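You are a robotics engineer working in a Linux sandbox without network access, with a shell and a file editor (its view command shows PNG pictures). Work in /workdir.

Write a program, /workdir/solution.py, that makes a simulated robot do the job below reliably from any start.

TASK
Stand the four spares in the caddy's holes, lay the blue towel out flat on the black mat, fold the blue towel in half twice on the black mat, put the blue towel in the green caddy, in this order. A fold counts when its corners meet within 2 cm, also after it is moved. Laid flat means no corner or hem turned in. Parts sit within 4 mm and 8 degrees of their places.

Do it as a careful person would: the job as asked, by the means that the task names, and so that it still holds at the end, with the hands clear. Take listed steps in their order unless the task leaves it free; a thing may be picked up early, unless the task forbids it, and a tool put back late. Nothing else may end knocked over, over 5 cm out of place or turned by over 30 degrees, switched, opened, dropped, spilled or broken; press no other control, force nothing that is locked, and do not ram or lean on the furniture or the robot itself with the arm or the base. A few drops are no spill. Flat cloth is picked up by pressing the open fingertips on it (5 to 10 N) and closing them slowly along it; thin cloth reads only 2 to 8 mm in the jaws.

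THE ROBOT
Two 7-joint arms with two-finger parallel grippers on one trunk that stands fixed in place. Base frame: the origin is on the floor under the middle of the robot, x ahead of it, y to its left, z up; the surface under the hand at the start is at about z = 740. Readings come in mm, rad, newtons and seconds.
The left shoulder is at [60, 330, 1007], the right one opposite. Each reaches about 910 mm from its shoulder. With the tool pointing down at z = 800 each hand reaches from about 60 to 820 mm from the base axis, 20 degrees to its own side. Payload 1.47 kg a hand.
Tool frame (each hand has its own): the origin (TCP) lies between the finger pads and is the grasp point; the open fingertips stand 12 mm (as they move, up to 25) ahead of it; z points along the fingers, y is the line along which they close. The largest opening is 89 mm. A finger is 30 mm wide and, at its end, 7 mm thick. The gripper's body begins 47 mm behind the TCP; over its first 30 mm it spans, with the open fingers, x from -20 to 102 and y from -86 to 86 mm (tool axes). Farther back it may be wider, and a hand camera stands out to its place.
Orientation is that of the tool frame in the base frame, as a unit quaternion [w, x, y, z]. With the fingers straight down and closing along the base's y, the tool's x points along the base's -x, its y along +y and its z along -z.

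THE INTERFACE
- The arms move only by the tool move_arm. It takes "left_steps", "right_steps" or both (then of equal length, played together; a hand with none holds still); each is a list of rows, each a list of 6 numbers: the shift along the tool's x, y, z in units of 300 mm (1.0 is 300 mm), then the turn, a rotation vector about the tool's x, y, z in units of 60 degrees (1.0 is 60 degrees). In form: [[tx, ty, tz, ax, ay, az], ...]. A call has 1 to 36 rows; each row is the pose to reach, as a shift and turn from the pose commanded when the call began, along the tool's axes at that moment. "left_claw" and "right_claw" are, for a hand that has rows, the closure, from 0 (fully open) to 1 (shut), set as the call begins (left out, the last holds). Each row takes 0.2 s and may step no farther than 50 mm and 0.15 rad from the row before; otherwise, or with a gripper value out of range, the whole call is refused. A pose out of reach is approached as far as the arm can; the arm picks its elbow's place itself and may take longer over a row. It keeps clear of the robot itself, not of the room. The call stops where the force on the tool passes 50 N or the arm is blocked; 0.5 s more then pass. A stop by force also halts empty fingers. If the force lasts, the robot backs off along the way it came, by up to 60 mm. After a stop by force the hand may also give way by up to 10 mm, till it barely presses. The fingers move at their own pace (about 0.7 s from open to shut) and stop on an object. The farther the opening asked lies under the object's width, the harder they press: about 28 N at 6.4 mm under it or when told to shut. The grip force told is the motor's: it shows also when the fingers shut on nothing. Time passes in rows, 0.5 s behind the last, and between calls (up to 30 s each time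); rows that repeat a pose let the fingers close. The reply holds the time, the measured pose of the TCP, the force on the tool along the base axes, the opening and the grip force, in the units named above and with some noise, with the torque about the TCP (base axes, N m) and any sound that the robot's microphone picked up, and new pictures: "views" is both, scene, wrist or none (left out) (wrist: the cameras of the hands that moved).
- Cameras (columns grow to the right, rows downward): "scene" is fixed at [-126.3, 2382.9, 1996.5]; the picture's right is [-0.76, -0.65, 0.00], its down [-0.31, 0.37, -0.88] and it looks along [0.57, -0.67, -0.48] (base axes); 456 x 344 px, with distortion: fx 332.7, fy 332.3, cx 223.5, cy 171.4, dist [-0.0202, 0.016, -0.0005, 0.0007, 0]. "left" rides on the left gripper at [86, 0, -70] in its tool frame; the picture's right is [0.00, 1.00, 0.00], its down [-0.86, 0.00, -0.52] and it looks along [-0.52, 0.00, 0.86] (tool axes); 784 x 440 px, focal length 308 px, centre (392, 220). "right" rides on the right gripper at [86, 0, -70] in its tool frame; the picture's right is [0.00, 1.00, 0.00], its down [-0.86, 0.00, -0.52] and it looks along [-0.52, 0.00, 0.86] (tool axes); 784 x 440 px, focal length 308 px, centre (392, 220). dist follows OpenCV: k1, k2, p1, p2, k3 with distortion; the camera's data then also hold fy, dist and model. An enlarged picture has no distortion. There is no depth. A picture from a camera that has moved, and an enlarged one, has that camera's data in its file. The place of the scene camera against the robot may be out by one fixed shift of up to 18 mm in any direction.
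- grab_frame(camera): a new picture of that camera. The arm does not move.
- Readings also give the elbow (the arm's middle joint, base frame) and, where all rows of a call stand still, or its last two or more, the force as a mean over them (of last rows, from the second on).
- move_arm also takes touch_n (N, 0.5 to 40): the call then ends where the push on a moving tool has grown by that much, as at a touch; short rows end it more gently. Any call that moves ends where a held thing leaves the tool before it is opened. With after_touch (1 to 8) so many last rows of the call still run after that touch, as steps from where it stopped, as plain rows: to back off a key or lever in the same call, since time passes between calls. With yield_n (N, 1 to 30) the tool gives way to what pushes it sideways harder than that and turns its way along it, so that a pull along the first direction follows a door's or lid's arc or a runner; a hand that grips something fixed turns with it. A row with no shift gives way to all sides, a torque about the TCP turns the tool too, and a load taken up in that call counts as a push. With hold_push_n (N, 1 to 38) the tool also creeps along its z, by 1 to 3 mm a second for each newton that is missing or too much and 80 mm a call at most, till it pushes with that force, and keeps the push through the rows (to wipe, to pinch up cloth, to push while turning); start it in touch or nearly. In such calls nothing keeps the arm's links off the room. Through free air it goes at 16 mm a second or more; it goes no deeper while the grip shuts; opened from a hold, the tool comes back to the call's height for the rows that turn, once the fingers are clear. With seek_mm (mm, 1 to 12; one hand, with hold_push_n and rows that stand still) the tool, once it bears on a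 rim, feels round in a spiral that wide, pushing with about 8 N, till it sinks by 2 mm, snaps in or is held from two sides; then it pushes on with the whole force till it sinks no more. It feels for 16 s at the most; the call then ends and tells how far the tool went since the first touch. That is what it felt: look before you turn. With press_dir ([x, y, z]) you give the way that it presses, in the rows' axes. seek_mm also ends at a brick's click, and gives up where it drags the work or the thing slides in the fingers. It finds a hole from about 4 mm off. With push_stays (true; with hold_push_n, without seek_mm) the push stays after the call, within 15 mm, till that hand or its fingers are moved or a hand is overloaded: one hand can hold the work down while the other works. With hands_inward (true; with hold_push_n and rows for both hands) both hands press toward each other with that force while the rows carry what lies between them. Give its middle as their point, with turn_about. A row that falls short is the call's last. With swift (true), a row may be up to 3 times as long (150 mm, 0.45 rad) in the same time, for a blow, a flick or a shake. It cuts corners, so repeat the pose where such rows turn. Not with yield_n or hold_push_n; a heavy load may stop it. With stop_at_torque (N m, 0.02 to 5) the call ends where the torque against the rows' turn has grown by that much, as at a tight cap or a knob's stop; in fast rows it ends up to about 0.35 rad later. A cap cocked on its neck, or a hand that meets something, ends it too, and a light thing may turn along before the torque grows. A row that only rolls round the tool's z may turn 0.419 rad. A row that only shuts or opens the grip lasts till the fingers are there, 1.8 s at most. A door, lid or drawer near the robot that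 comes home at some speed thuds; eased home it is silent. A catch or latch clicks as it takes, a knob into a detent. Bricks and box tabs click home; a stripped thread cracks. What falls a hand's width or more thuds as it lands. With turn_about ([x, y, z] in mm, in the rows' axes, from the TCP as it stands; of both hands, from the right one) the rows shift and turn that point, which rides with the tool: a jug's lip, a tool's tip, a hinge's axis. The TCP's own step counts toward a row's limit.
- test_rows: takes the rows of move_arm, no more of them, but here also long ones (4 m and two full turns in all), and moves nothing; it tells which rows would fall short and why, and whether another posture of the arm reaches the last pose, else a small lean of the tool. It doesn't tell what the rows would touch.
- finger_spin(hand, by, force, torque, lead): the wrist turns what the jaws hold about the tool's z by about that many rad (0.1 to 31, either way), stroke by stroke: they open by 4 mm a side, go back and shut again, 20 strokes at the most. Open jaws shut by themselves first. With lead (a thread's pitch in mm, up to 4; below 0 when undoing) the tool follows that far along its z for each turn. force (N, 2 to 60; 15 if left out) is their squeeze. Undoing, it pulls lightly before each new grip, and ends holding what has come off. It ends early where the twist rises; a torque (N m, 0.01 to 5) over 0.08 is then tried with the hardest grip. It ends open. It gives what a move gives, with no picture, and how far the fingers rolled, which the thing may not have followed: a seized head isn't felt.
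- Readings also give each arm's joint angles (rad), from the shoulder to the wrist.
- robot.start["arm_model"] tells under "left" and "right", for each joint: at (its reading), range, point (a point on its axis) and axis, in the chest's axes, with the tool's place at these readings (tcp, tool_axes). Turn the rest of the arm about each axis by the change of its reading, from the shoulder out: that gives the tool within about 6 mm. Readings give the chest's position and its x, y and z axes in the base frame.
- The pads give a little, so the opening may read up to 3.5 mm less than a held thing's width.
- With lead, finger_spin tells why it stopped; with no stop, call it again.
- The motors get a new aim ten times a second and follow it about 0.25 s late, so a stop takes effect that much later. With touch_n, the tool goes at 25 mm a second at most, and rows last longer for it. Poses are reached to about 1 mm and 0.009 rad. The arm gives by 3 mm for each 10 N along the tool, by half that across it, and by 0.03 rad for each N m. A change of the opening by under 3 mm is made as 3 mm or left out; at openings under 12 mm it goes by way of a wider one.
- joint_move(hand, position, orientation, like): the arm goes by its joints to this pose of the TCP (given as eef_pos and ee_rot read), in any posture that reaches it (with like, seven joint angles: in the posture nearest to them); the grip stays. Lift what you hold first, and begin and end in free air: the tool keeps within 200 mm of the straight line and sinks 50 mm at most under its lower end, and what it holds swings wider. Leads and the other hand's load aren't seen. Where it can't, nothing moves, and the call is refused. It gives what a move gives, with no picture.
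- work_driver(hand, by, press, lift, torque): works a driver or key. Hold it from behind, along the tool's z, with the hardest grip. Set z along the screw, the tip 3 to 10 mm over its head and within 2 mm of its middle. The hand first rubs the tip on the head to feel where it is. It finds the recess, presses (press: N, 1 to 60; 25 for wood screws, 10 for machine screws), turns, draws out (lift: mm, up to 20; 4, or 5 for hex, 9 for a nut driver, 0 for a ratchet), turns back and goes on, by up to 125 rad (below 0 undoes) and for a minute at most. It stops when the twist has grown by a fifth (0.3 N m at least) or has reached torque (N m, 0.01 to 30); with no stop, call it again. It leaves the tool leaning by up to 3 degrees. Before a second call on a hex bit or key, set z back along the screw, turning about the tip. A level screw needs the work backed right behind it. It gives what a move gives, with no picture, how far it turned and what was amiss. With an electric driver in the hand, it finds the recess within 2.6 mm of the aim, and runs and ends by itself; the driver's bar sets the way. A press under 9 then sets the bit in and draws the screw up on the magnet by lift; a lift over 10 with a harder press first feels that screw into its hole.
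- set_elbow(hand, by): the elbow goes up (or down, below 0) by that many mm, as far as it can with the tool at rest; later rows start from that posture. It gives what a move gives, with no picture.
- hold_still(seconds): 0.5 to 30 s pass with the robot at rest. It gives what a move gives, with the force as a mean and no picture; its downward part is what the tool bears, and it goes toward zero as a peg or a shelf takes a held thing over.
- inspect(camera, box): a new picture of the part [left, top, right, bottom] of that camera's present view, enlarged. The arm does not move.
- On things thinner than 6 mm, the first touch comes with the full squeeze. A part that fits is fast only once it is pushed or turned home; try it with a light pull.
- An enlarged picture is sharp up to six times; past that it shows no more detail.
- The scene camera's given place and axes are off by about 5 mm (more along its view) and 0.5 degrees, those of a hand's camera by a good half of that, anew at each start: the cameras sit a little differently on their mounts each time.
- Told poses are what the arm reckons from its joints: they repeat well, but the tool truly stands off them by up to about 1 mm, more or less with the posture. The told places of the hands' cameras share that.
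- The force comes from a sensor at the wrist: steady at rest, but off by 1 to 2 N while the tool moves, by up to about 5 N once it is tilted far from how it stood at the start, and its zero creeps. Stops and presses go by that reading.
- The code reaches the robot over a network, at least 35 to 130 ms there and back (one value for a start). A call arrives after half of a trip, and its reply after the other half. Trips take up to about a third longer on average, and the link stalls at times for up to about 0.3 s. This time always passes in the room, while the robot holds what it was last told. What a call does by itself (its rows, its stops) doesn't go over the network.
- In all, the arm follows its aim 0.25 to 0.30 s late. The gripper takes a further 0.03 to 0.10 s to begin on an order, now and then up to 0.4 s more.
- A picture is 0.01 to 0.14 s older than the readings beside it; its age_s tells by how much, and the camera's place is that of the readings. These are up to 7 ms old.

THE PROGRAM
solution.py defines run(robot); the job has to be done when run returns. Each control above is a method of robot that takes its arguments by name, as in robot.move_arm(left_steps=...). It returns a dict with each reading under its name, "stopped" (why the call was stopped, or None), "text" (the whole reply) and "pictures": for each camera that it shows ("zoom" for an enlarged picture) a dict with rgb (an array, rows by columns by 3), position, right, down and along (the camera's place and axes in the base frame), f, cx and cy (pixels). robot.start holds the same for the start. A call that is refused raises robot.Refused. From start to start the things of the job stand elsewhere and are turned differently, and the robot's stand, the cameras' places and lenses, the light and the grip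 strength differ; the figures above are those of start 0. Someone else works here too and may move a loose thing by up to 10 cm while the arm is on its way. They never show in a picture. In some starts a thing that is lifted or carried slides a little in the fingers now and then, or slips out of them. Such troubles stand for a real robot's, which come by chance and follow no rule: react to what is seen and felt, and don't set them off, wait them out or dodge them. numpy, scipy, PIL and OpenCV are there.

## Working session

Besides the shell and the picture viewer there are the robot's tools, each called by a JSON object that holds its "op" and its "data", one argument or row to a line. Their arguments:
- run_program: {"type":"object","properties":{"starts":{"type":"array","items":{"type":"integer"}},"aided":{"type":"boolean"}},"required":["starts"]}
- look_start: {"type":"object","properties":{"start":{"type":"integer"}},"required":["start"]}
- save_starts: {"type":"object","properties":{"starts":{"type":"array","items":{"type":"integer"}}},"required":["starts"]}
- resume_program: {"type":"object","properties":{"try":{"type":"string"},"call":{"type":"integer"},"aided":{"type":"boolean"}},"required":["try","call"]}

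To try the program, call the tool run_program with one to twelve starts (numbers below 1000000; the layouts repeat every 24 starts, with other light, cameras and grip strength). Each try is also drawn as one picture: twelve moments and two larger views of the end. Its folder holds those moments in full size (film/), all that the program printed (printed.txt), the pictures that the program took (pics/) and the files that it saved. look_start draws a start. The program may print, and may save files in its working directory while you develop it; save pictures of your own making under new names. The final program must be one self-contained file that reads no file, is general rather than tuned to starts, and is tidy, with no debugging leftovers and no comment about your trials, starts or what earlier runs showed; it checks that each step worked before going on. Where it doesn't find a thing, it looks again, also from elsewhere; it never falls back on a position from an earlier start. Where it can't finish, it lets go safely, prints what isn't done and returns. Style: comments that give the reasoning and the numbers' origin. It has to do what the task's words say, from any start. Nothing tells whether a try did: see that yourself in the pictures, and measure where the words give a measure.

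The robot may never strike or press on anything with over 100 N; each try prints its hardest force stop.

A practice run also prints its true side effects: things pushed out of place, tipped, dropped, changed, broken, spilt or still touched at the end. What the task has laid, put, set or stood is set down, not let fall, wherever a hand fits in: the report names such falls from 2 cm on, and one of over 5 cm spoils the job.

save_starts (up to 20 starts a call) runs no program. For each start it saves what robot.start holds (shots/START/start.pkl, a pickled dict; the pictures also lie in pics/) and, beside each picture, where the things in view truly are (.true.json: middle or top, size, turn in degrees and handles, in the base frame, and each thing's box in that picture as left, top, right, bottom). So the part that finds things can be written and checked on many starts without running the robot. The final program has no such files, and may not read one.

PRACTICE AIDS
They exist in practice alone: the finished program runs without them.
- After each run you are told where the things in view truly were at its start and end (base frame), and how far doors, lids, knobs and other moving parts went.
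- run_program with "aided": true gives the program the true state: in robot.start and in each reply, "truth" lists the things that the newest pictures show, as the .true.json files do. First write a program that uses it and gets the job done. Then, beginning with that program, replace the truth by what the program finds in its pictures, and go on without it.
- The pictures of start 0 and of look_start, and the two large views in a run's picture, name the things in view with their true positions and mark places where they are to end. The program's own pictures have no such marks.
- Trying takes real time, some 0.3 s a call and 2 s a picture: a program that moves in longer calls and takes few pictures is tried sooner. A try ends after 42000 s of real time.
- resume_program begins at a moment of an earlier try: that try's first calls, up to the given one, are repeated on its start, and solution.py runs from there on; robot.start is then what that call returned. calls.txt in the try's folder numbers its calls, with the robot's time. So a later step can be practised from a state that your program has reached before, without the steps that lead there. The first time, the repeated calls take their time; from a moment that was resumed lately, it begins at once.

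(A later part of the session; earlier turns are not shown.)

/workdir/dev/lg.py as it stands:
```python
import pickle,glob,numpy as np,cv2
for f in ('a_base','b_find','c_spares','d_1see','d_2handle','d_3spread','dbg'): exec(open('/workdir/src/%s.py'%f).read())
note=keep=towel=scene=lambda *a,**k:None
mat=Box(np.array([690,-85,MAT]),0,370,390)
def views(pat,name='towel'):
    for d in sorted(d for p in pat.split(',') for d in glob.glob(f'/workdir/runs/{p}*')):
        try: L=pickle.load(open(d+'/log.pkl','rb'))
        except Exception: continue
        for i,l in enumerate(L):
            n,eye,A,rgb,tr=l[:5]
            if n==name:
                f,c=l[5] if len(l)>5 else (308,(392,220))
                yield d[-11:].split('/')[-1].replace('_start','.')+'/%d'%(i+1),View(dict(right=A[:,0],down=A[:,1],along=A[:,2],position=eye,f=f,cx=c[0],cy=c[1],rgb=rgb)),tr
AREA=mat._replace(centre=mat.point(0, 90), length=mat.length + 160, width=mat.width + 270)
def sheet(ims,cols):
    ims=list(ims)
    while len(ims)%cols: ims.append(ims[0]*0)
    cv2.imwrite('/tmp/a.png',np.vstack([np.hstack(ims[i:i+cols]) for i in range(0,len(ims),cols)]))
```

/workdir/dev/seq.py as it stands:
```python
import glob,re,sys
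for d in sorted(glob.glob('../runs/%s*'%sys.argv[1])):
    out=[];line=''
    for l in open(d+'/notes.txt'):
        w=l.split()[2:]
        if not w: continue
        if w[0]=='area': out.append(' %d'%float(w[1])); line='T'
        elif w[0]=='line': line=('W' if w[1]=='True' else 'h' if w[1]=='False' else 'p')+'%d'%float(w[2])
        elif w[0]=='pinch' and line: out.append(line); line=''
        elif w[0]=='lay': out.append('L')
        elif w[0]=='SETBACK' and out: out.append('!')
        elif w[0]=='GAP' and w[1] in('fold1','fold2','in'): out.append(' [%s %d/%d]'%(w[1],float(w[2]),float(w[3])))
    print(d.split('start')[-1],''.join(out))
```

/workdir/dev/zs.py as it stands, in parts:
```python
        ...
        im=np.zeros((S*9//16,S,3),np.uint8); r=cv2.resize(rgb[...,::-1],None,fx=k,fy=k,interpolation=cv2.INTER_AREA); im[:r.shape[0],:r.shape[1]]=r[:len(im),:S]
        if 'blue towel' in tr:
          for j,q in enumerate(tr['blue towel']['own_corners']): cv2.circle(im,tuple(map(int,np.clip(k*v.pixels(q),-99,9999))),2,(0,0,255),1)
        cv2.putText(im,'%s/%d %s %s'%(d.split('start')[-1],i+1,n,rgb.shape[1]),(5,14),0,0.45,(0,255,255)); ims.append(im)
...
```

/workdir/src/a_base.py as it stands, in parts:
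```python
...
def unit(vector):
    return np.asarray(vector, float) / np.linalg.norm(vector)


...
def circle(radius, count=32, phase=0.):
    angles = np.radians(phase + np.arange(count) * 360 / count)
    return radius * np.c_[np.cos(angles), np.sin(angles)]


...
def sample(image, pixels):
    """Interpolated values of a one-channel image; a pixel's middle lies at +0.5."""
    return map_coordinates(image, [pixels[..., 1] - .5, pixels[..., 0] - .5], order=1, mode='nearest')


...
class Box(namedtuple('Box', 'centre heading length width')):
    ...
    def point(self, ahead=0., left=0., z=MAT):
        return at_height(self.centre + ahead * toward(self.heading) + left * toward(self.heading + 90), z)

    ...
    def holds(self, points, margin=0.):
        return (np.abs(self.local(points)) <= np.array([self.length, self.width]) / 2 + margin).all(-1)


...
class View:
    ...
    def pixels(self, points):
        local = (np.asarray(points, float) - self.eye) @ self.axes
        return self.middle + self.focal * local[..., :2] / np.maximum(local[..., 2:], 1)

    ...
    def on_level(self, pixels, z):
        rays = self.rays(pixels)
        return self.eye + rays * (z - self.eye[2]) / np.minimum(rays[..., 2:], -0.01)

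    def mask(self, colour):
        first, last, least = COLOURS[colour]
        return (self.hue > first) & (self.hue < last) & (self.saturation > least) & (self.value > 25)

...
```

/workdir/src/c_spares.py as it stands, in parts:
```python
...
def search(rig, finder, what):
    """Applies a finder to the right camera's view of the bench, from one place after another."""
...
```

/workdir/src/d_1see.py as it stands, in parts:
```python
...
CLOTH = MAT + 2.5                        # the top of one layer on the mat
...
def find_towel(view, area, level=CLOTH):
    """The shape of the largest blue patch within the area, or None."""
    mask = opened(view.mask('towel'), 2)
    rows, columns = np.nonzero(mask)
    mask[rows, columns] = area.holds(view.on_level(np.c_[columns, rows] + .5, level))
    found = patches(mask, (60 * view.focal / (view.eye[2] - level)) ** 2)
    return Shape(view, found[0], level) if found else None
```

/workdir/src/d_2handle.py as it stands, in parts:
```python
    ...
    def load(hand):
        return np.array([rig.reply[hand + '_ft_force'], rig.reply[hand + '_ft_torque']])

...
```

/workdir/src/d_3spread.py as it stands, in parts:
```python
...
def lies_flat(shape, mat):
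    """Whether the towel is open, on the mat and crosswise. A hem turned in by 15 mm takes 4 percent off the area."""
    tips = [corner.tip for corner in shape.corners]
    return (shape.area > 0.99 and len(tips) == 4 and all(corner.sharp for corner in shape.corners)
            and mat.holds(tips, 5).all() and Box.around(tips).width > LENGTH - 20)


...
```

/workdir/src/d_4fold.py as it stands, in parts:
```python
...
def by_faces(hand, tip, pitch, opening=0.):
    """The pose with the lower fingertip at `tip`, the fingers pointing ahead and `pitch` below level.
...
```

View /tmp/a.png

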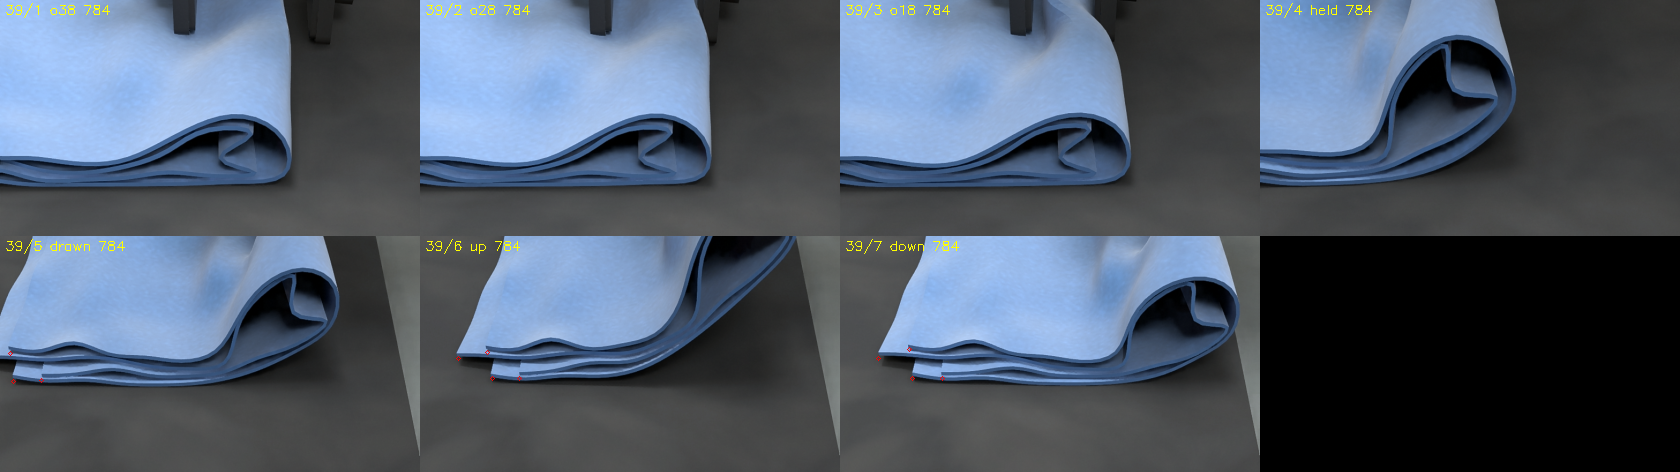

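```bash
cd /workdir/dev; cat > f6.py <<'E'
import re,sys
from lg import *
exec(open('../src/d_4fold.py').read())
from numpy import array
np.set_printoptions(precision=0,suppress=True,linewidth=170)
R=[]
for d in sorted(d for p in sys.argv[1].split(',') for d in glob.glob('../runs/%s*'%p)):
    T=[]
    for l in open(d+'/notes.txt'):
        w=l.split()[2:]
        if not w: continue
        if w[0]=='TOWEL': T.append(np.array(eval(re.search(r'\[\[.*\]\]',l).group(0)),float))
        if w[0]=='box': box=eval(re.search(r'Box\(.*\)',l).group(0))
        if w[:2]==['GAP','fold1']:
            half=box; F1=T[-1]
            if len(T)>3: o=sorted(range(4),key=lambda k:(T[-4][k,0]>620,-T[-4][k,1]))
            else: o=[0,3,1,2]
        if w[0]=='held': P=eval(re.search(r'array\([^)]*\)',l).group(0))
        if w[:2]==['GAP','fold2']:
            A,H,L,E=F1[o],T[-3][o],T[-2][o],T[-1][o]
            ax=by_faces('left',P,29)[1]; tip=P+ax[:,2]*24.2
            end=half.point(half.length/2-1-28+(-2 if '090' in d else 0),71.5+3*('090' not in d),742)
            dd=(tip-H[:2])@ax[:,2]; out=(H[:2]-tip)@ax[:,0]; 
            print(d[-11:],'far x',A[2:,0],'near x',A[:2,0],'z',A[:2,2]-740,'tip',tip[:1],'d',dd,'out',out,'land',L[:2,0]-end[0],L[:2,2]-758,'flap',E[:2,0]-end[0],'y',E[:2,1]-end[1],'y0',A[:2,1]-tip[1],'farmoved',(E-A)[2:,0])
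            for k in (0,1): R.append([k,A[2+k,0],A[k,0],A[k,2],dd[k],out[k],E[k,0]-end[0],E[k,1]-end[1],A[k,1]-tip[1]])
R=np.array(R); np.set_printoptions(precision=2); print(R.mean(0),R.std(0)); print(np.corrcoef(R.T)[4:8])
E
python3 f6.py 090,093,096
```

```text
090_start24 far x [704. 710.] near x [467. 466.] z [-14. -20.] tip [465.] d [18. 14.] out [4. 4.] land [2. 1.] [13. 12.] flap [22. 20.] y [11.  8.] y0 [14.  9.] farmoved [ 8. -5.]
090_start25 far x [706. 705.] near x [461. 462.] z [-15. -21.] tip [466.] d [20. 18.] out [6. 6.] land [2. 1.] [15. 16.] flap [26. 25.] y [13. 10.] y0 [14. 12.] farmoved [-4. -4.]
090_start26 far x [707. 710.] near x [459. 462.] z [-12. -19.] tip [464.] d [18. 13.] out [8. 5.] land [2. 1.] [13. 10.] flap [27. 21.] y [13. 11.] y0 [14. 11.] farmoved [-8. -7.]
090_start27 far x [702. 708.] near x [456. 462.] z [-15. -21.] tip [466.] d [19. 16.] out [ 3. -1.] land [2. 1.] [16. 17.] flap [27. 24.] y [12.  5.] y0 [12.  7.] farmoved [-1. -3.]
090_start28 far x [703. 702.] near x [457. 457.] z [-15. -22.] tip [465.] d [21. 20.] out [ 3. -1.] land [2. 1.] [18. 21.] flap [26. 24.] y [13.  9.] y0 [12.  8.] farmoved [0. 0.]
090_start29 far x [705. 701.] near x [454. 457.] z [ -9. -24.] tip [467.] d [21. 21.] out [ 6. -0.] land [1. 0.] [14. 20.] flap [24. 22.] y [14.  9.] y0 [14.  9.] farmoved [-1.  0.]
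090_start30 far x [705. 707.] near x [460. 467.] z [-18. -21.] tip [464.] d [19. 14.] out [7. 4.] land [ 1. -0.] [15. 13.] flap [21. 17.] y [15. 10.] y0 [15. 10.] farmoved [-6. -5.]
090_start31 far x [712. 697.] near x [464. 448.] z [  3. -12.] tip [465.] d [ 3. 16.] out [13. -9.] land [-0.  1.] [-3. 15.] flap [ 7. 18.] y [14. -2.] y0 [15. -0.] farmoved [-2.  3.]
090_start32 far x [705. 710.] near x [461. 473.] z [-19. -22.] tip [466.] d [25. 10.] out [6. 4.] land [4. 3.] [22. 10.] flap [36. 17.] y [17. 14.] y0 [18. 11.] farmoved [-14.  -7.]
090_start34 far x [710. 715.] near x [457. 468.] z [-5.  0.] tip [468.] d [23. 10.] out [12.  7.] land [1. 0.] [16.  8.] flap [25. 12.] y [20. 15.] y0 [20.  3.] farmoved [-3. -1.]
090_start35 far x [712. 706.] near x [461. 463.] z [-12. -19.] tip [465.] d [17. 17.] out [9. 6.] land [2. 1.] [12. 14.] flap [26. 24.] y [15. 13.] y0 [16. 13.] farmoved [-8. -4.]
093_start36 far x [693. 708.] near x [459. 467.] z [-18. -21.] tip [466.] d [26.  6.] out [ 0. -2.] land [2. 0.] [23.  7.] flap [32. 13.] y [9. 4.] y0 [13. 14.] farmoved [-5. -3.]
093_start36 far x [709. 705.] near x [460. 467.] z [-12. -22.] tip [467.] d [18.  3.] out [3. 8.] land [ 1. -2.] [12. -2.] flap [22. 12.] y [ 8. 11.] y0 [12. 10.] farmoved [-1. -4.]
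093_start37 far x [711. 703.] near x [460. 460.] z [ -5. -20.] tip [466.] d [16. 21.] out [10.  3.] land [1. 1.] [10. 19.] flap [23. 22.] y [15. 12.] y0 [15. 11.] farmoved [-1.  0.]
093_start37 far x [705. 710.] near x [458. 475.] z [-11. -24.] tip [468.] d [22. 11.] out [9. 5.] land [ 2. -0.] [13.  6.] flap [53. 29.] y [14. 15.] y0 [16. 10.] farmoved [36.  0.]
093_start37 far x [707. 710.] near x [464. 476.] z [-18. -23.] tip [467.] d [23. -3.] out [ 5. 12.] land [2. 0.] [21. -2.] flap [33. 10.] y [13. 13.] y0 [16. 12.] farmoved [-5. -6.]
093_start37 far x [710. 701.] near x [459. 464.] z [ -1. -24.] tip [467.] d [15. 20.] out [9. 1.] land [1. 1.] [10. 20.] flap [20. 21.] y [13. 10.] y0 [12.  9.] farmoved [0. 0.]
093_start38 far x [711. 708.] near x [457. 461.] z [ -6. -18.] tip [467.] d [20. 20.] out [8. 6.] land [2. 1.] [15. 18.] flap [25. 21.] y [15. 14.] y0 [15. 14.] farmoved [-2. -1.]
093_start39 far x [705. 711.] near x [462. 467.] z [-18. -20.] tip [468.] d [13.  8.] out [8. 4.] land [2. 2.] [9. 7.] flap [20. 13.] y [10.  8.] y0 [12.  9.] farmoved [1. 0.]
093_start40 far x [704. 708.] near x [454. 470.] z [-13. -19.] tip [466.] d [27. 14.] out [7. 1.] land [3. 2.] [23. 15.] flap [34. 12.] y [17.  6.] y0 [17.  8.] farmoved [-7. -4.]
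093_start40 far x [700. 703.] near x [459. 469.] z [-22. -18.] tip [468.] d [30.  7.] out [4. 2.] land [ 1. -1.] [24.  6.] flap [35. 18.] y [16.  3.] y0 [15.  7.] farmoved [ 0. -1.]
093_start41 far x [706. 711.] near x [460. 474.] z [-13. -19.] tip [465.] d [21. -5.] out [ 8. 14.] land [ 2. -1.] [17. -6.] flap [27.  9.] y [14. 10.] y0 [14. 13.] farmoved [-4. -8.]
093_start42 far x [705. 713.] near x [458. 468.] z [-15. -17.] tip [468.] d [23.  6.] out [5. 3.] land [ 1. -0.] [17.  4.] flap [21.  9.] y [16. 10.] y0 [16.  9.] farmoved [-1. -1.]
093_start42 far x [703. 712.] near x [455. 465.] z [ -1. -12.] tip [467.] d [24. 12.] out [10. 10.] land [ 1. -1.] [17.  8.] flap [22. 10.] y [16. 16.] y0 [18. 14.] farmoved [1. 2.]
093_start42 far x [710. 715.] near x [458. 466.] z [ -4. -12.] tip [469.] d [17. 13.] out [13. 11.] land [-0. -1.] [8. 7.] flap [18. 10.] y [16. 16.] y0 [16. 14.] farmoved [ 1. -1.]
093_start43 far x [708. 711.] near x [459. 464.] z [-11. -19.] tip [465.] d [18. 15.] out [9. 6.] land [ 0. -1.] [13. 13.] flap [22. 20.] y [18. 11.] y0 [16. 11.] farmoved [-7. -8.]
093_start43 far x [701. 696.] near x [462. 458.] z [ -7. -23.] tip [465.] d [19. 19.] out [ 3. -2.] land [ 1. -0.] [14. 18.] flap [22. 20.] y [11.  9.] y0 [15.  8.] farmoved [0. 4.]
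093_start44 far x [709. 695.] near x [459. 464.] z [ -7. -21.] tip [467.] d [17. 20.] out [11.  6.] land [1. 0.] [11. 17.] flap [24. 21.] y [14. 15.] y0 [16. 13.] farmoved [-3.  1.]
093_start45 far x [707. 703.] near x [459. 464.] z [-13. -22.] tip [466.] d [19. 19.] out [6. 2.] land [1. 1.] [14. 17.] flap [24. 21.] y [15. 14.] y0 [14. 11.] farmoved [-6. -1.]
093_start45 far x [704. 687.] near x [457. 460.] z [ -4. -22.] tip [467.] d [15. 19.] out [ 6. -0.] land [2. 1.] [10. 19.] flap [20. 21.] y [11.  8.] y0 [14.  9.] farmoved [-1. -1.]
093_start45 far x [699. 709.] near x [464. 473.] z [-21. -22.] tip [466.] d [23. 14.] out [3. 2.] land [3. 1.] [21. 14.] flap [34. 21.] y [14.  8.] y0 [14.  9.] farmoved [-5. -5.]
093_start45 far x [704. 711.] near x [457. 462.] z [-10. -12.] tip [467.] d [20. 13.] out [7. 7.] land [ 2. -0.] [12.  8.] flap [23. 10.] y [12. 12.] y0 [15. 13.] farmoved [5. 1.]
093_start45 far x [697. 702.] near x [458. 461.] z [-17. -17.] tip [466.] d [22.  9.] out [ 4. -0.] land [2. 1.] [20. 10.] flap [24. 12.] y [14.  7.] y0 [14.  4.] farmoved [ 2. -3.]
093_start46 far x [711. 707.] near x [462. 470.] z [-12. -21.] tip [466.] d [14. -5.] out [ 10. -13.] land [  0. -10.] [11.  3.] flap [19. -1.] y [ 13. -10.] y0 [12. -5.] farmoved [-9. -3.]
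096_start39 far x [691. 697.] near x [463. 469.] z [-32. -34.] tip [465.] d [30. 22.] out [-5. -1.] land [2. 1.] [26. 19.] flap [34. 22.] y [ 9. 11.] y0 [ 9. 10.] farmoved [-3. -3.]
096_start39 far x [691. 697.] near x [463. 469.] z [-32. -34.] tip [465.] d [-154. -156.] out [64. 67.] land [34. 22.] [-9. -5.] flap [33. 23.] y [10. 11.] y0 [ 9. 10.] farmoved [-4. -3.]
[  0.5  705.22 462.38 723.74  11.53   6.51  21.62  11.56  11.91] [ 0.5   5.81  5.32  7.6  29.01 11.09  8.05  4.5   4.07]
[[-0.12  0.2  -0.27  0.36  1.   -0.88  0.05  0.16  0.21]
 [-0.15 -0.07  0.11 -0.11 -0.88  1.    0.14  0.29  0.22]
 [-0.53 -0.4  -0.41 -0.12  0.05  0.14  1.    0.37  0.42]
 [-0.44  0.22 -0.2   0.35  0.16  0.29  0.37  1.    0.82]]
```

```bash
cd /workdir; grep -H -A1 "SHORT" runs/09[03]*/notes.txt | grep -v "^--" | sed -E 's/runs\///; s/notes.txt.//; s/\(\[\(array.*\]\)\], //; s/array//g' | cut -c1-330 | head -60
```

```text
090_start24/164 #109 SHORT left [549.3 162.4 931.8] [-0.1, 0.5, 0.76, 1.62, -0.68, 1.53, 2.45] ['left hand out of reach, approached as far as the arm can: row 14 (row 14: the arm would meet the other arm; short by 18.0 mm and 0.122 rad)'])
090_start24/164 #109 SETBACK the left hand did not reach [581. 119. 881.]
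090_start26/254 #151 SHORT left [607.3  97.6 941.4] [0.14, 0.38, 0.34, 1.68, -0.24, 1.01, 0.96] ['left hand out of reach, approached as far as the arm can: row 10 (row 10: the arm would meet the other arm; short by 27.0 mm and 0.052 rad)'])
090_start26/254 #151 SETBACK the left hand did not reach [677.  12. 877.]
090_start26/265 #157 SHORT left [617.4 102.  932.3] [0.14, 0.42, 0.33, 1.63, -0.23, 1.03, 1.02] ['left hand out of reach, approached as far as the arm can: row 10 (row 10: the arm would meet the other arm; short by 8.0 mm and 0.017 rad)'])
090_start26/265 #157 SETBACK the left hand did not reach [677.  35. 877.]
090_start26/277 #163 SHORT left [586.1 119.  959. ] [0.1, 0.24, 0.35, 1.82, -0.21, 0.97, 0.88] ['left hand out of reach, approached as far as the arm can: row 9 (row 9: the arm would meet the other arm; short by 28.0 mm and 0.052 rad)'])
090_start26/277 #163 SETBACK the left hand did not reach [672.   7. 877.]
090_start31/296 #168 SHORT left [716.5  69.  824.1] [0.42, 1.42, 2.45, -0.06, -2.45, 1.67, 1.35] ['left hand out of reach, approached as far as the arm can: row 1 (row 1: joint 4 at its end (1 is at the shoulder); short by 9.0 mm and 0.017 rad)'])
090_start31/296 #168 SETBACK the left hand did not reach [ 589.  135. 1113.]
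090_start32/190 #121 SHORT left [540.8 112.4 911.7] [-0.02, 0.55, 0.79, 1.64, -0.76, 1.49, 2.42] ['left hand out of reach, approached as far as the arm can: row 13 (row 13: the arm would meet the other arm; short by 24.0 mm and 0.122 rad)'])
090_start32/190 #121 SETBACK the left hand did not reach [558.  81. 881.]
090_start32/202 #127 SHORT left [540.6 115.4 916.4] [-0.03, 0.52, 0.8, 1.66, -0.76, 1.48, 2.39] ['left hand out of reach, approached as far as the arm can: row 12 (row 12: the arm would meet the other arm; short by 8.0 mm and 0.035 rad)'])
090_start32/202 #127 SETBACK the left hand did not reach [562.  78. 881.]
090_start32/215 #133 SHORT left [538.  154.  940.3] [-0.12, 0.45, 0.81, 1.68, -0.69, 1.52, 2.4] ['left hand out of reach, approached as far as the arm can: row 14 (row 14: the arm would meet the other arm; short by 17.0 mm and 0.122 rad)'])
090_start32/215 #133 SETBACK the left hand did not reach [574.  95. 881.]
090_start32/228 #139 SHORT left [542.1 118.8 924. ] [-0.04, 0.5, 0.8, 1.68, -0.75, 1.46, 2.35] ['left hand out of reach, approached as far as the arm can: row 12 (row 12: the arm would meet the other arm; short by 19.0 mm and 0.087 rad)'])
090_start32/228 #139 SETBACK the left hand did not reach [568.  73. 881.]
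090_start33/254 #145 SHORT left [ 584.6   21.1 1027.2] [-0.03, 1.27, 1.98, 0.99, -1.53, 2.14, -3.06] ['left hand out of reach, approached as far as the arm can: row 14 (row 14: joint 7 at its end (1 is at the shoulder); short by 19.0 mm and 0.14 rad)'])
090_start33/254 #145 SETBACK the left hand did not reach [ 589.   56. 1113.]
090_start33/256 #146 SHORT left [ 584.9   22.5 1026.9] [-0.02, 1.29, 2.01, 1.0, -1.57, 2.16, -3.06] ['left hand out of reach, approached as far as the arm can: row 1 (row 1: joint 7 at its end (1 is at the shoulder); short by 14.0 mm and 0.105 rad)'])
090_start33/256 #146 SETBACK2 the left hand did not reach [709.  29. 788.]
090_start33/257 #147 SHORT left [ 585.1   22.5 1027. ] [-0.02, 1.29, 2.01, 1.0, -1.57, 2.16, -3.06] ['left hand out of reach, approached as far as the arm can: row 1 (row 1: joint 7 at its end (1 is at the shoulder); short by 17.0 mm and 0.122 rad)'])
090_start33/257 #147 SETBACK2 the left hand did not reach [709.  30. 788.]
090_start33/258 #148 SHORT left [ 585.    22.5 1026.9] [-0.02, 1.29, 2.01, 1.0, -1.57, 2.16, -3.06] ['left hand out of reach, approached as far as the arm can: row 1 (row 1: joint 7 at its end (1 is at the shoulder); short by 17.0 mm and 0.122 rad)'])
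090_start33/258 #148 SETBACK2 the left hand did not reach [709.  30. 788.]
093_start37/1575 #831 SHORT right [ 611.9   65.5 1098.2] [0.4, 0.33, 0.28, 1.44, -0.13, 0.88, 0.11] ['right hand out of reach, approached as far as the arm can: row 28 (row 28: the arm would meet the other arm; short by 16.0 mm and 0.017 rad)'])
093_start37/1575 #831 SETBACK the right hand did not reach [ 610.  150. 1103.]
093_start38/839 #455 SHORT left [534.1 -87.4 930.4] [0.8, 0.39, 0.02, 1.75, -0.59, 0.78, 1.22] ['left hand out of reach, approached as far as the arm can: row 5 (row 5: the arm would meet the other arm; short by 22.0 mm and 0.0 rad)'])
093_start38/839 #455 SETBACK the left hand did not reach [533. -87. 981.]
093_start39/1173 #603 SHORT left [710.4  79.6 849.6] [0.37, 1.49, -0.03, -0.05, 0.02, 1.72, 1.59] ['left hand out of reach, approached as far as the arm can: row 2 (row 2: joint 4 at its end (1 is at the shoulder); short by 21.0 mm and 0.035 rad)'])
093_start39/1173 #603 SETBACK the left hand did not reach [ 594.  111. 1113.]
093_start42/739 #385 SHORT left [536.4 -92.5 901.9] [0.8, 0.45, 0.02, 1.74, -0.6, 0.75, 1.29] ['left hand out of reach, approached as far as the arm can: row 4 (row 4: the arm would meet the other arm; short by 22.0 mm and 0.0 rad)'])
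093_start42/739 #385 SETBACK the left hand did not reach [536. -92. 982.]
093_start42/2914 #1494 SHORT right [ 613.4   66.9 1097.4] [0.38, 0.35, 0.31, 1.42, -0.16, 0.9, 0.13] ['right hand out of reach, approached as far as the arm can: row 28 (row 28: the arm would meet the other arm; short by 14.0 mm and 0.017 rad)'])
093_start42/2914 #1494 SETBACK the right hand did not reach [ 610.  150. 1103.]
093_start42/3305 #1695 SHORT right [ 612.6   64.3 1099. ] [0.37, 0.34, 0.32, 1.44, -0.15, 0.89, 0.12] ['right hand out of reach, approached as far as the arm can: row 26 (row 26: the arm would meet the other arm; short by 15.0 mm and 0.017 rad)', 'stops so far: 1, the hardest at 50 N'])
093_start42/3305 #1695 SETBACK the right hand did not reach [ 610.  150. 1103.]
093_start43/1551 #799 SHORT left [521.9 -97.8 930. ] [0.82, 0.38, 0.04, 1.77, -0.58, 0.77, 1.3] ['left hand out of reach, approached as far as the arm can: row 5 (row 5: the arm would meet the other arm; short by 23.0 mm and 0.0 rad)'])
093_start43/1551 #799 SETBACK the left hand did not reach [523. -98. 982.]
093_start43/2501 #1256 SHORT left [531.8 -91.7 918.3] [0.8, 0.41, 0.03, 1.76, -0.59, 0.76, 1.26] ['left hand out of reach, approached as far as the arm can: row 4 (row 4: the arm would meet the other arm; short by 6.0 mm and 0.0 rad)'])
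093_start43/2501 #1256 SETBACK the left hand did not reach [532. -93. 983.]
093_start44/1584 #808 SHORT left [538.  -91.4 937.7] [0.78, 0.39, 0.05, 1.72, -0.57, 0.8, 1.23] ['left hand out of reach, approached as far as the arm can: row 5 (row 5: the arm would meet the other arm; short by 13.0 mm and 0.0 rad)'])
093_start44/1584 #808 SETBACK the left hand did not reach [538. -91. 980.]
093_start44/2483 #1250 SHORT left [709.   79.9 848.3] [0.37, 1.5, -0.02, -0.05, 0.01, 1.72, 1.43] ['left hand out of reach, approached as far as the arm can: row 2 (row 2: joint 4 at its end (1 is at the shoulder); short by 19.0 mm and 0.035 rad)'])
093_start44/2483 #1250 SETBACK the left hand did not reach [ 592.   88. 1113.]
093_start44/2788 #1404 SHORT left [ 586.5 -240.9  957.8] [0.82, 1.13, 0.02, 0.42, -0.02, 1.28, 0.0] ['left hand out of reach, approached as far as the arm can: row 6 (row 6: the arm is stretched; short by 27.0 mm and 0.017 rad)'])
093_start44/2788 #1404 SETBACK the left hand did not reach [ 610. -150. 1103.]
093_start44/2789 #1406 SHORT left [ 586.4 -240.3  960.6] [0.82, 1.13, 0.02, 0.41, -0.02, 1.29, 0.0] ['left hand out of reach, approached as far as the arm can: row 1 (row 1: the arm is stretched; short by 27.0 mm and 0.017 rad)'])
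093_start44/2789 #1406 SETBACK2 the left hand did not reach [ 610. -150. 1103.]
093_start44/2791 #1408 SHORT left [ 586.9 -239.4  963.1] [0.82, 1.13, 0.02, 0.4, -0.02, 1.29, 0.0] ['left hand out of reach, approached as far as the arm can: row 1 (row 1: the arm is stretched; short by 26.0 mm and 0.017 rad)'])
093_start44/2791 #1408 SETBACK2 the left hand did not reach [ 610. -150. 1103.]
093_start44/2792 #1410 SHORT left [ 586.  -238.4  967.1] [0.82, 1.13, 0.02, 0.4, -0.02, 1.3, 0.0] ['left hand out of reach, approached as far as the arm can: row 1 (row 1: the arm is stretched; short by 26.0 mm and 0.017 rad)'])
093_start44/2792 #1410 SETBACK2 the left hand did not reach [ 610. -150. 1103.]
093_start45/2994 #1501 SHORT right [ 613.3   65.7 1098.2] [0.37, 0.34, 0.31, 1.43, -0.16, 0.89, 0.13] ['right hand out of reach, approached as far as the arm can: row 28 (row 28: the arm would meet the other arm; short by 16.0 mm and 0.017 rad)'])
093_start45/2994 #1501 SETBACK the right hand did not reach [ 610.  150. 1103.]
093_start46/833 #423 SHORT left [535.3 -91.7 917.4] [0.79, 0.41, 0.03, 1.76, -0.6, 0.74, 1.25] ['left hand out of reach, approached as far as the arm can: row 4 (row 4: the arm would meet the other arm; short by 6.0 mm and 0.0 rad)'])
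093_start46/833 #423 SETBACK the left hand did not reach [535. -92. 983.]
093_start47/1499 #741 SHORT left [ 591.1 -241.   931.4] [0.82, 1.17, 0.01, 0.42, -0.02, 1.25, 0.0] ['left hand out of reach, approached as far as the arm can: row 4 (row 4: the arm is stretched; short by 8.0 mm and 0.0 rad)'])
093_start47/1499 #741 SETBACK the left hand did not reach [ 610. -150. 1103.]
```

```bash
cd /workdir/dev; python3 seq.py 090_ | cut -c1-260; python3 seq.py 093_ | cut -c1-330
```

```text
24  24T 29! 29h229 54h291 75W297 87W318 84! 80h289 74W319 83W318 82W318 84W320 83W320 84T 31h265 50h270 79W343L 100T! 93T 44h246 57h314 101W351L 104W353 89W354L 104T [fold1 7/6] [fold2 22/16] [in 29/22]
25  24T 30h261 57h348 47h347 46h348 89W353L 104h321 93W360L 105T [fold1 15/8] [fold2 19/8] [in 13/6]
26  24T 41h201 69! 68! 68! 68! 68T 47h363 56h297 76W295 79W317 85W354L 105W353 93W350L 104T [fold1 11/4] [fold2 12/10] [in 10/10]
27  24T 32h250 54h278 73W320 88W346L 104T [fold1 11/7] [fold2 19/12] [in 20/9]
28  24T 28h204 45h294 74h376 53h332 84W352L 104T [fold1 8/7] [fold2 10/6] [in 16/12]
29  24T 32h209 38h240 78W342L 104T [fold1 16/5] [fold2 17/12] [in 14/12]
30  24T 30h238 59h339 50h350 47h326 41h324 31h266 51h340 81W352L 104T [fold1 9/8] [fold2 19/13] [in 23/12]
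31  24T 28h226 48h297 59h367! 55h348! 26h200 30h258 56h326 72h388 56h338 80W325 81W326 87W340L 104T [fold1 26/21] [fold2 23/20] [in 23/20]
32  24T 27! 27! 27! 27! 27T 37h322 40h230 77W307 87W336 90W343L 105W349 93W350L 106T [fold1 14/13] [fold2 27/27] [in 25/25]
33  24T 32h274 36h205!
34  24T 32h271! 21h129 35h294 83W348L 104W348 91W351L 105T [fold1 20/20] [fold2 19/18] [in 37/37]
35  24T 33h249 57h309! 21h97 25h229 75h372 61h315 93W351L 104T [fold1 10/6] [fold2 8/6] [in 11/9]
36  24T 31p266 40p254 43p248 31p233 77p376 58h320 82W350L 104T [fold1 28/16] [fold2 27/26]! 26p217 17T 15p70 16p93 22p111 25p117 28p261 56h289 69W278 69W278 72W305 74W296 81W275 79W313 89W339L 103W349 91W337 89W352L 104T [fold1 20/20]! 50p170! 47p161 30p278 29h206 25p241 26p214 19p263 30p229 58h335 83W348L 103T [fold1 12/7] [fol
37  24T 27h224 43p304 81p391 58h349 81h300 93W351L 105T [fold1 32/27]! 51! 49p149 35p259 40p248 37p332 55h286 74h186 66h220 68p356! 24p95 20p279 41h307 73W348L 102T [fold1 24/22]! 50p287 33h297 40h325 86W326 89W353L 105T [fold1 15/8] [fold2 12/8] [in 26/26] [in 33/33]! [in 33/33]! 32h235 49h187 59h204 60p328 41h320 78W272 84W341
38  24T 23p263 48h267 66h264 68W268 68W264 75W296 75h252! 26p126 33p283 43h197 56h271 69p345 53h301 75W280 80W345L 104T! 41! 42p291 60h282 62h236 72W307 71p366 52h315 75W310 88W355L 104T [fold1 12/4] [fold2 14/7] [in 24/22] [in 20/19]
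39  24T 29p261 68W336L 77W343 88W353L 105T [fold1 6/6]! 50p169 39p373 53h237 45p304 61h237 52p359 59h190 46p281 50W303 43p305 41p353 51h317 68W269 75T 31h277 45h326! 37h202 76p375 56h337 88W352L 105T [fold1 19/19]! 51p172 35p285 35p259! 22p107 26p215 38h224 69p348 55p338 48p385 50h316 87W355L 105T [fold1 19/15]! 51p171 30h188 40
40  24T 25p256 33h303 70W306 81W334 87W353L 105W356! 23p94 36p309 44h299 82W354L 105W360 87W350L 104T [fold1 11/11]! 50p165 26p244 29p229 33p295 35h245 48h230 63p336 54h327 76p424 53h320 84W349L 105T [fold1 49/26]! 49p161 51p353 57h325 86W348L 105T [fold1 19/18] [fold2 25/24]! 28p220 38h243 47p295 49p297 74W294 72W294 77W273 71W
41  24T 30h206 55h315 60p368 48h334 91W355L 105T [fold1 39/37]! 52! 51p178 47p369 55h329 91W353L 105T [fold1 15/14] [fold2 25/18] [in 25/19] [in 19/15]
42  24T 32p253 61p344 47p357 45h304 80W324 81W317 91W345L 106W355 91W350L 104W349 92W356L 105T! 42p291 66p408 58p316 72p370 54h267 90W341L 104h322 92W359L 106W356 92W353L 104h321 93W357L 106T [fold1 16/9]! 52p172 35p253 36p227 45p256 53h308 68h205 67h293 67p363 55h342 78W338L 104T [fold1 12/12] [fold2 23/20] [in 45/45] [in 42/42
43  24T 37p254 40h233 81! 76p362 55h313 75W296 84W346L 97W352 91W352L 105T [fold1 10/7] [fold2 13/7]! 23p207 31h242 45p255 55p342 62h228 72p363 35p250 39p348 46h265 57p379 56h288 86W336L 104T 40p347 75W348L 103T! 42p290 70h315 72h219 75h209 73p350 54h287 77W283 78W319 78h321 89W358L 104T [fold1 22/22]! 50p169 30p258 30h202 27p28
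44  24T 30p131 35p257 59h240 87W339L 103T [fold1 18/18]! 50p164 26p210 28p250 35p259 64h325 76W351L 104T [fold1 15/14] [fold2 14/12]! 27p217 31h243 32p273 58p358 35h278 57p339 50h223 80W329 91W345L 101W350 93W352L 104W355 88T 38p360 62h332 90W353L 101T! 42p287 68h337 69W275 68h265 74p390 57h283 67h245 81W350L 100W352 84W343L 102
45  24T 34p269 50h208 46h225 44p326 37p310 48h320 88W352L 104T [fold1 10/8] [fold2 19/14]! 27p221 30h243 47p294 79W279 88h260 88W355L 102T [fold1 24/24] [fold2 26/24]! 24p210 32p204 44p347 59p357 60p375 56h345 87W357L 104W356 97W352L 106W349 90W356L 106W357 92W348L 104T [fold1 27/10]! 50p158 26p238 27p222 35p278 65h302 70W271 71
46  24T 35p168 34h261 63W271 65p338 51h286 86W346L 104W347 91W352L 104W350 93W354L 105W354 90W354L 104T! 42p292 70h335 78W273 74W271 78W285 62h192 64p367 50h296 64h268 79W353L 104T [fold1 10/8]! 51p170 49p321 54h297 73W301 85W333 88W343L 100T [fold1 11/11]! 50p169 26p248 27h250 53p282 33p247 46W286 53h288 83W339L 103T! 95W332 90
47  24T 32p180 30h263 43p261 32p313 27p191 53p357 61h296 90W348L 102W350 91W354L 105W352 93W347L 104h334 92T 38p362 58p357 48p353 49p340 45p354 51p342 85W356L 104W351 92W351L 105W349 87W353L 105W352 91T!
```

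```bash
cd /workdir/dev; cat > nf.py <<'E'
import sys
from lg import *
ims=[]
for name,v,tr in views(sys.argv[1]):
    s=find_towel(v,AREA)
    if s is None or s.area<0.97 or lies_flat(s,mat): continue
    C=np.array(tr['blue towel']['own_corners'])
    bad=[c for c in s.corners if not c.sharp]
    if not bad: print(name,len(s.corners),mat.holds([c.tip for c in s.corners],5)); continue
    for c in bad:
        g=np.stack(np.meshgrid(np.arange(45,-45,-.5),np.arange(45,-45,-.5),[0],indexing='ij'),-1)[:,:,0]+c.point+25*unit(s.middle-c.point)
        im=sample(v.rgb[...,1],v.pixels(g)); med=np.median(v.rgb[v.mask('towel')][:,1])
        im=cv2.cvtColor(np.clip((im/med-0.45)*290,0,255).astype(np.uint8),cv2.COLOR_GRAY2BGR)
        q=C[np.linalg.norm(C-c.point,axis=1).argmin()]; u=(g[0,0]-v.on_level(v.pixels(q),CLOTH))*2
        cv2.circle(im,(int(u[1]),int(u[0])),2,(0,0,255),-1)
        cv2.putText(im,'%s a%d g%d z%d'%(name[4:],c.angle,c.gap,q[2]-743),(2,12),0,0.42,(0,255,255)); ims.append(im)
print(len(ims)); sheet(ims[:50],10)
E
python3 nf.py 090_,093_
```

```text
093.40/80 4 [ True  True False  True]
42
```

View /tmp/a.png

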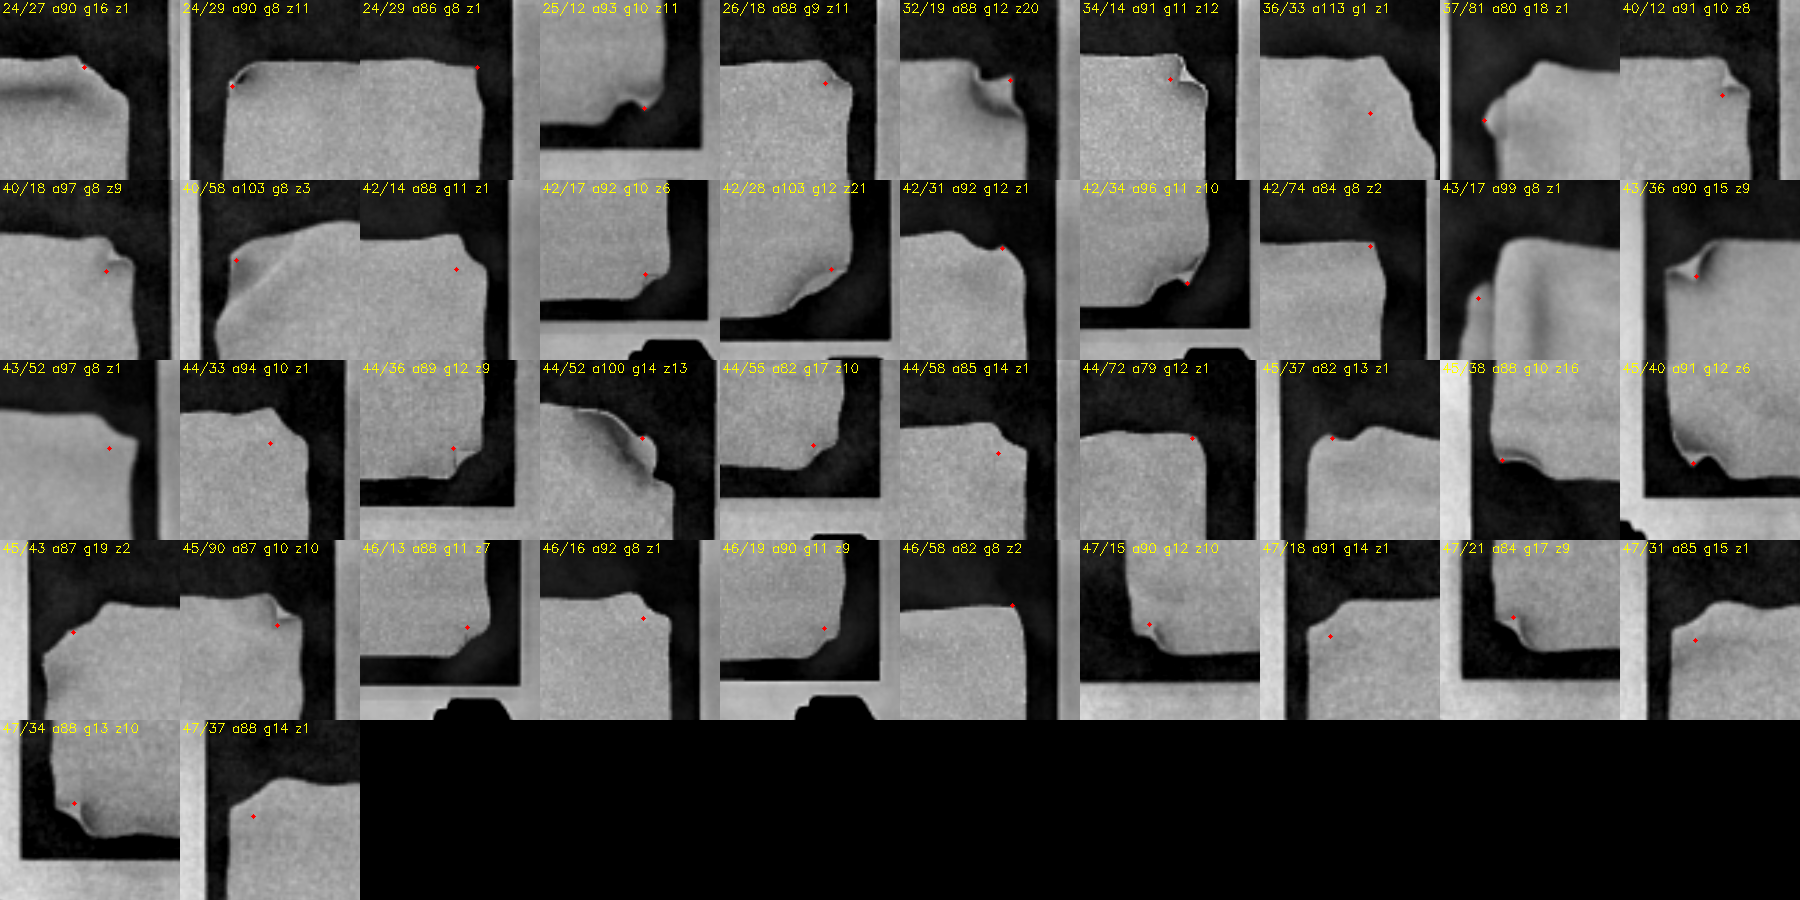

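```bash
cd /workdir/dev; python3 - <<'E'
import cv2,pickle,numpy as np
rows=[]
for d,a in (('093_start38',2),('093_start36',16),('090_start24',7),('090_start31',9)):
    L=pickle.load(open('../runs/%s/log.pkl'%d,'rb')); idx=[i+1 for i,l in enumerate(L) if l[0]=='towel'][a:a+6]
    rows.append(np.hstack([cv2.imread('../runs/%s/top%03d.png'%(d,i))[70:310,245:555] for i in idx]))
cv2.imwrite('/tmp/a.png',np.vstack(rows))
E
```

```text
(no output)
```

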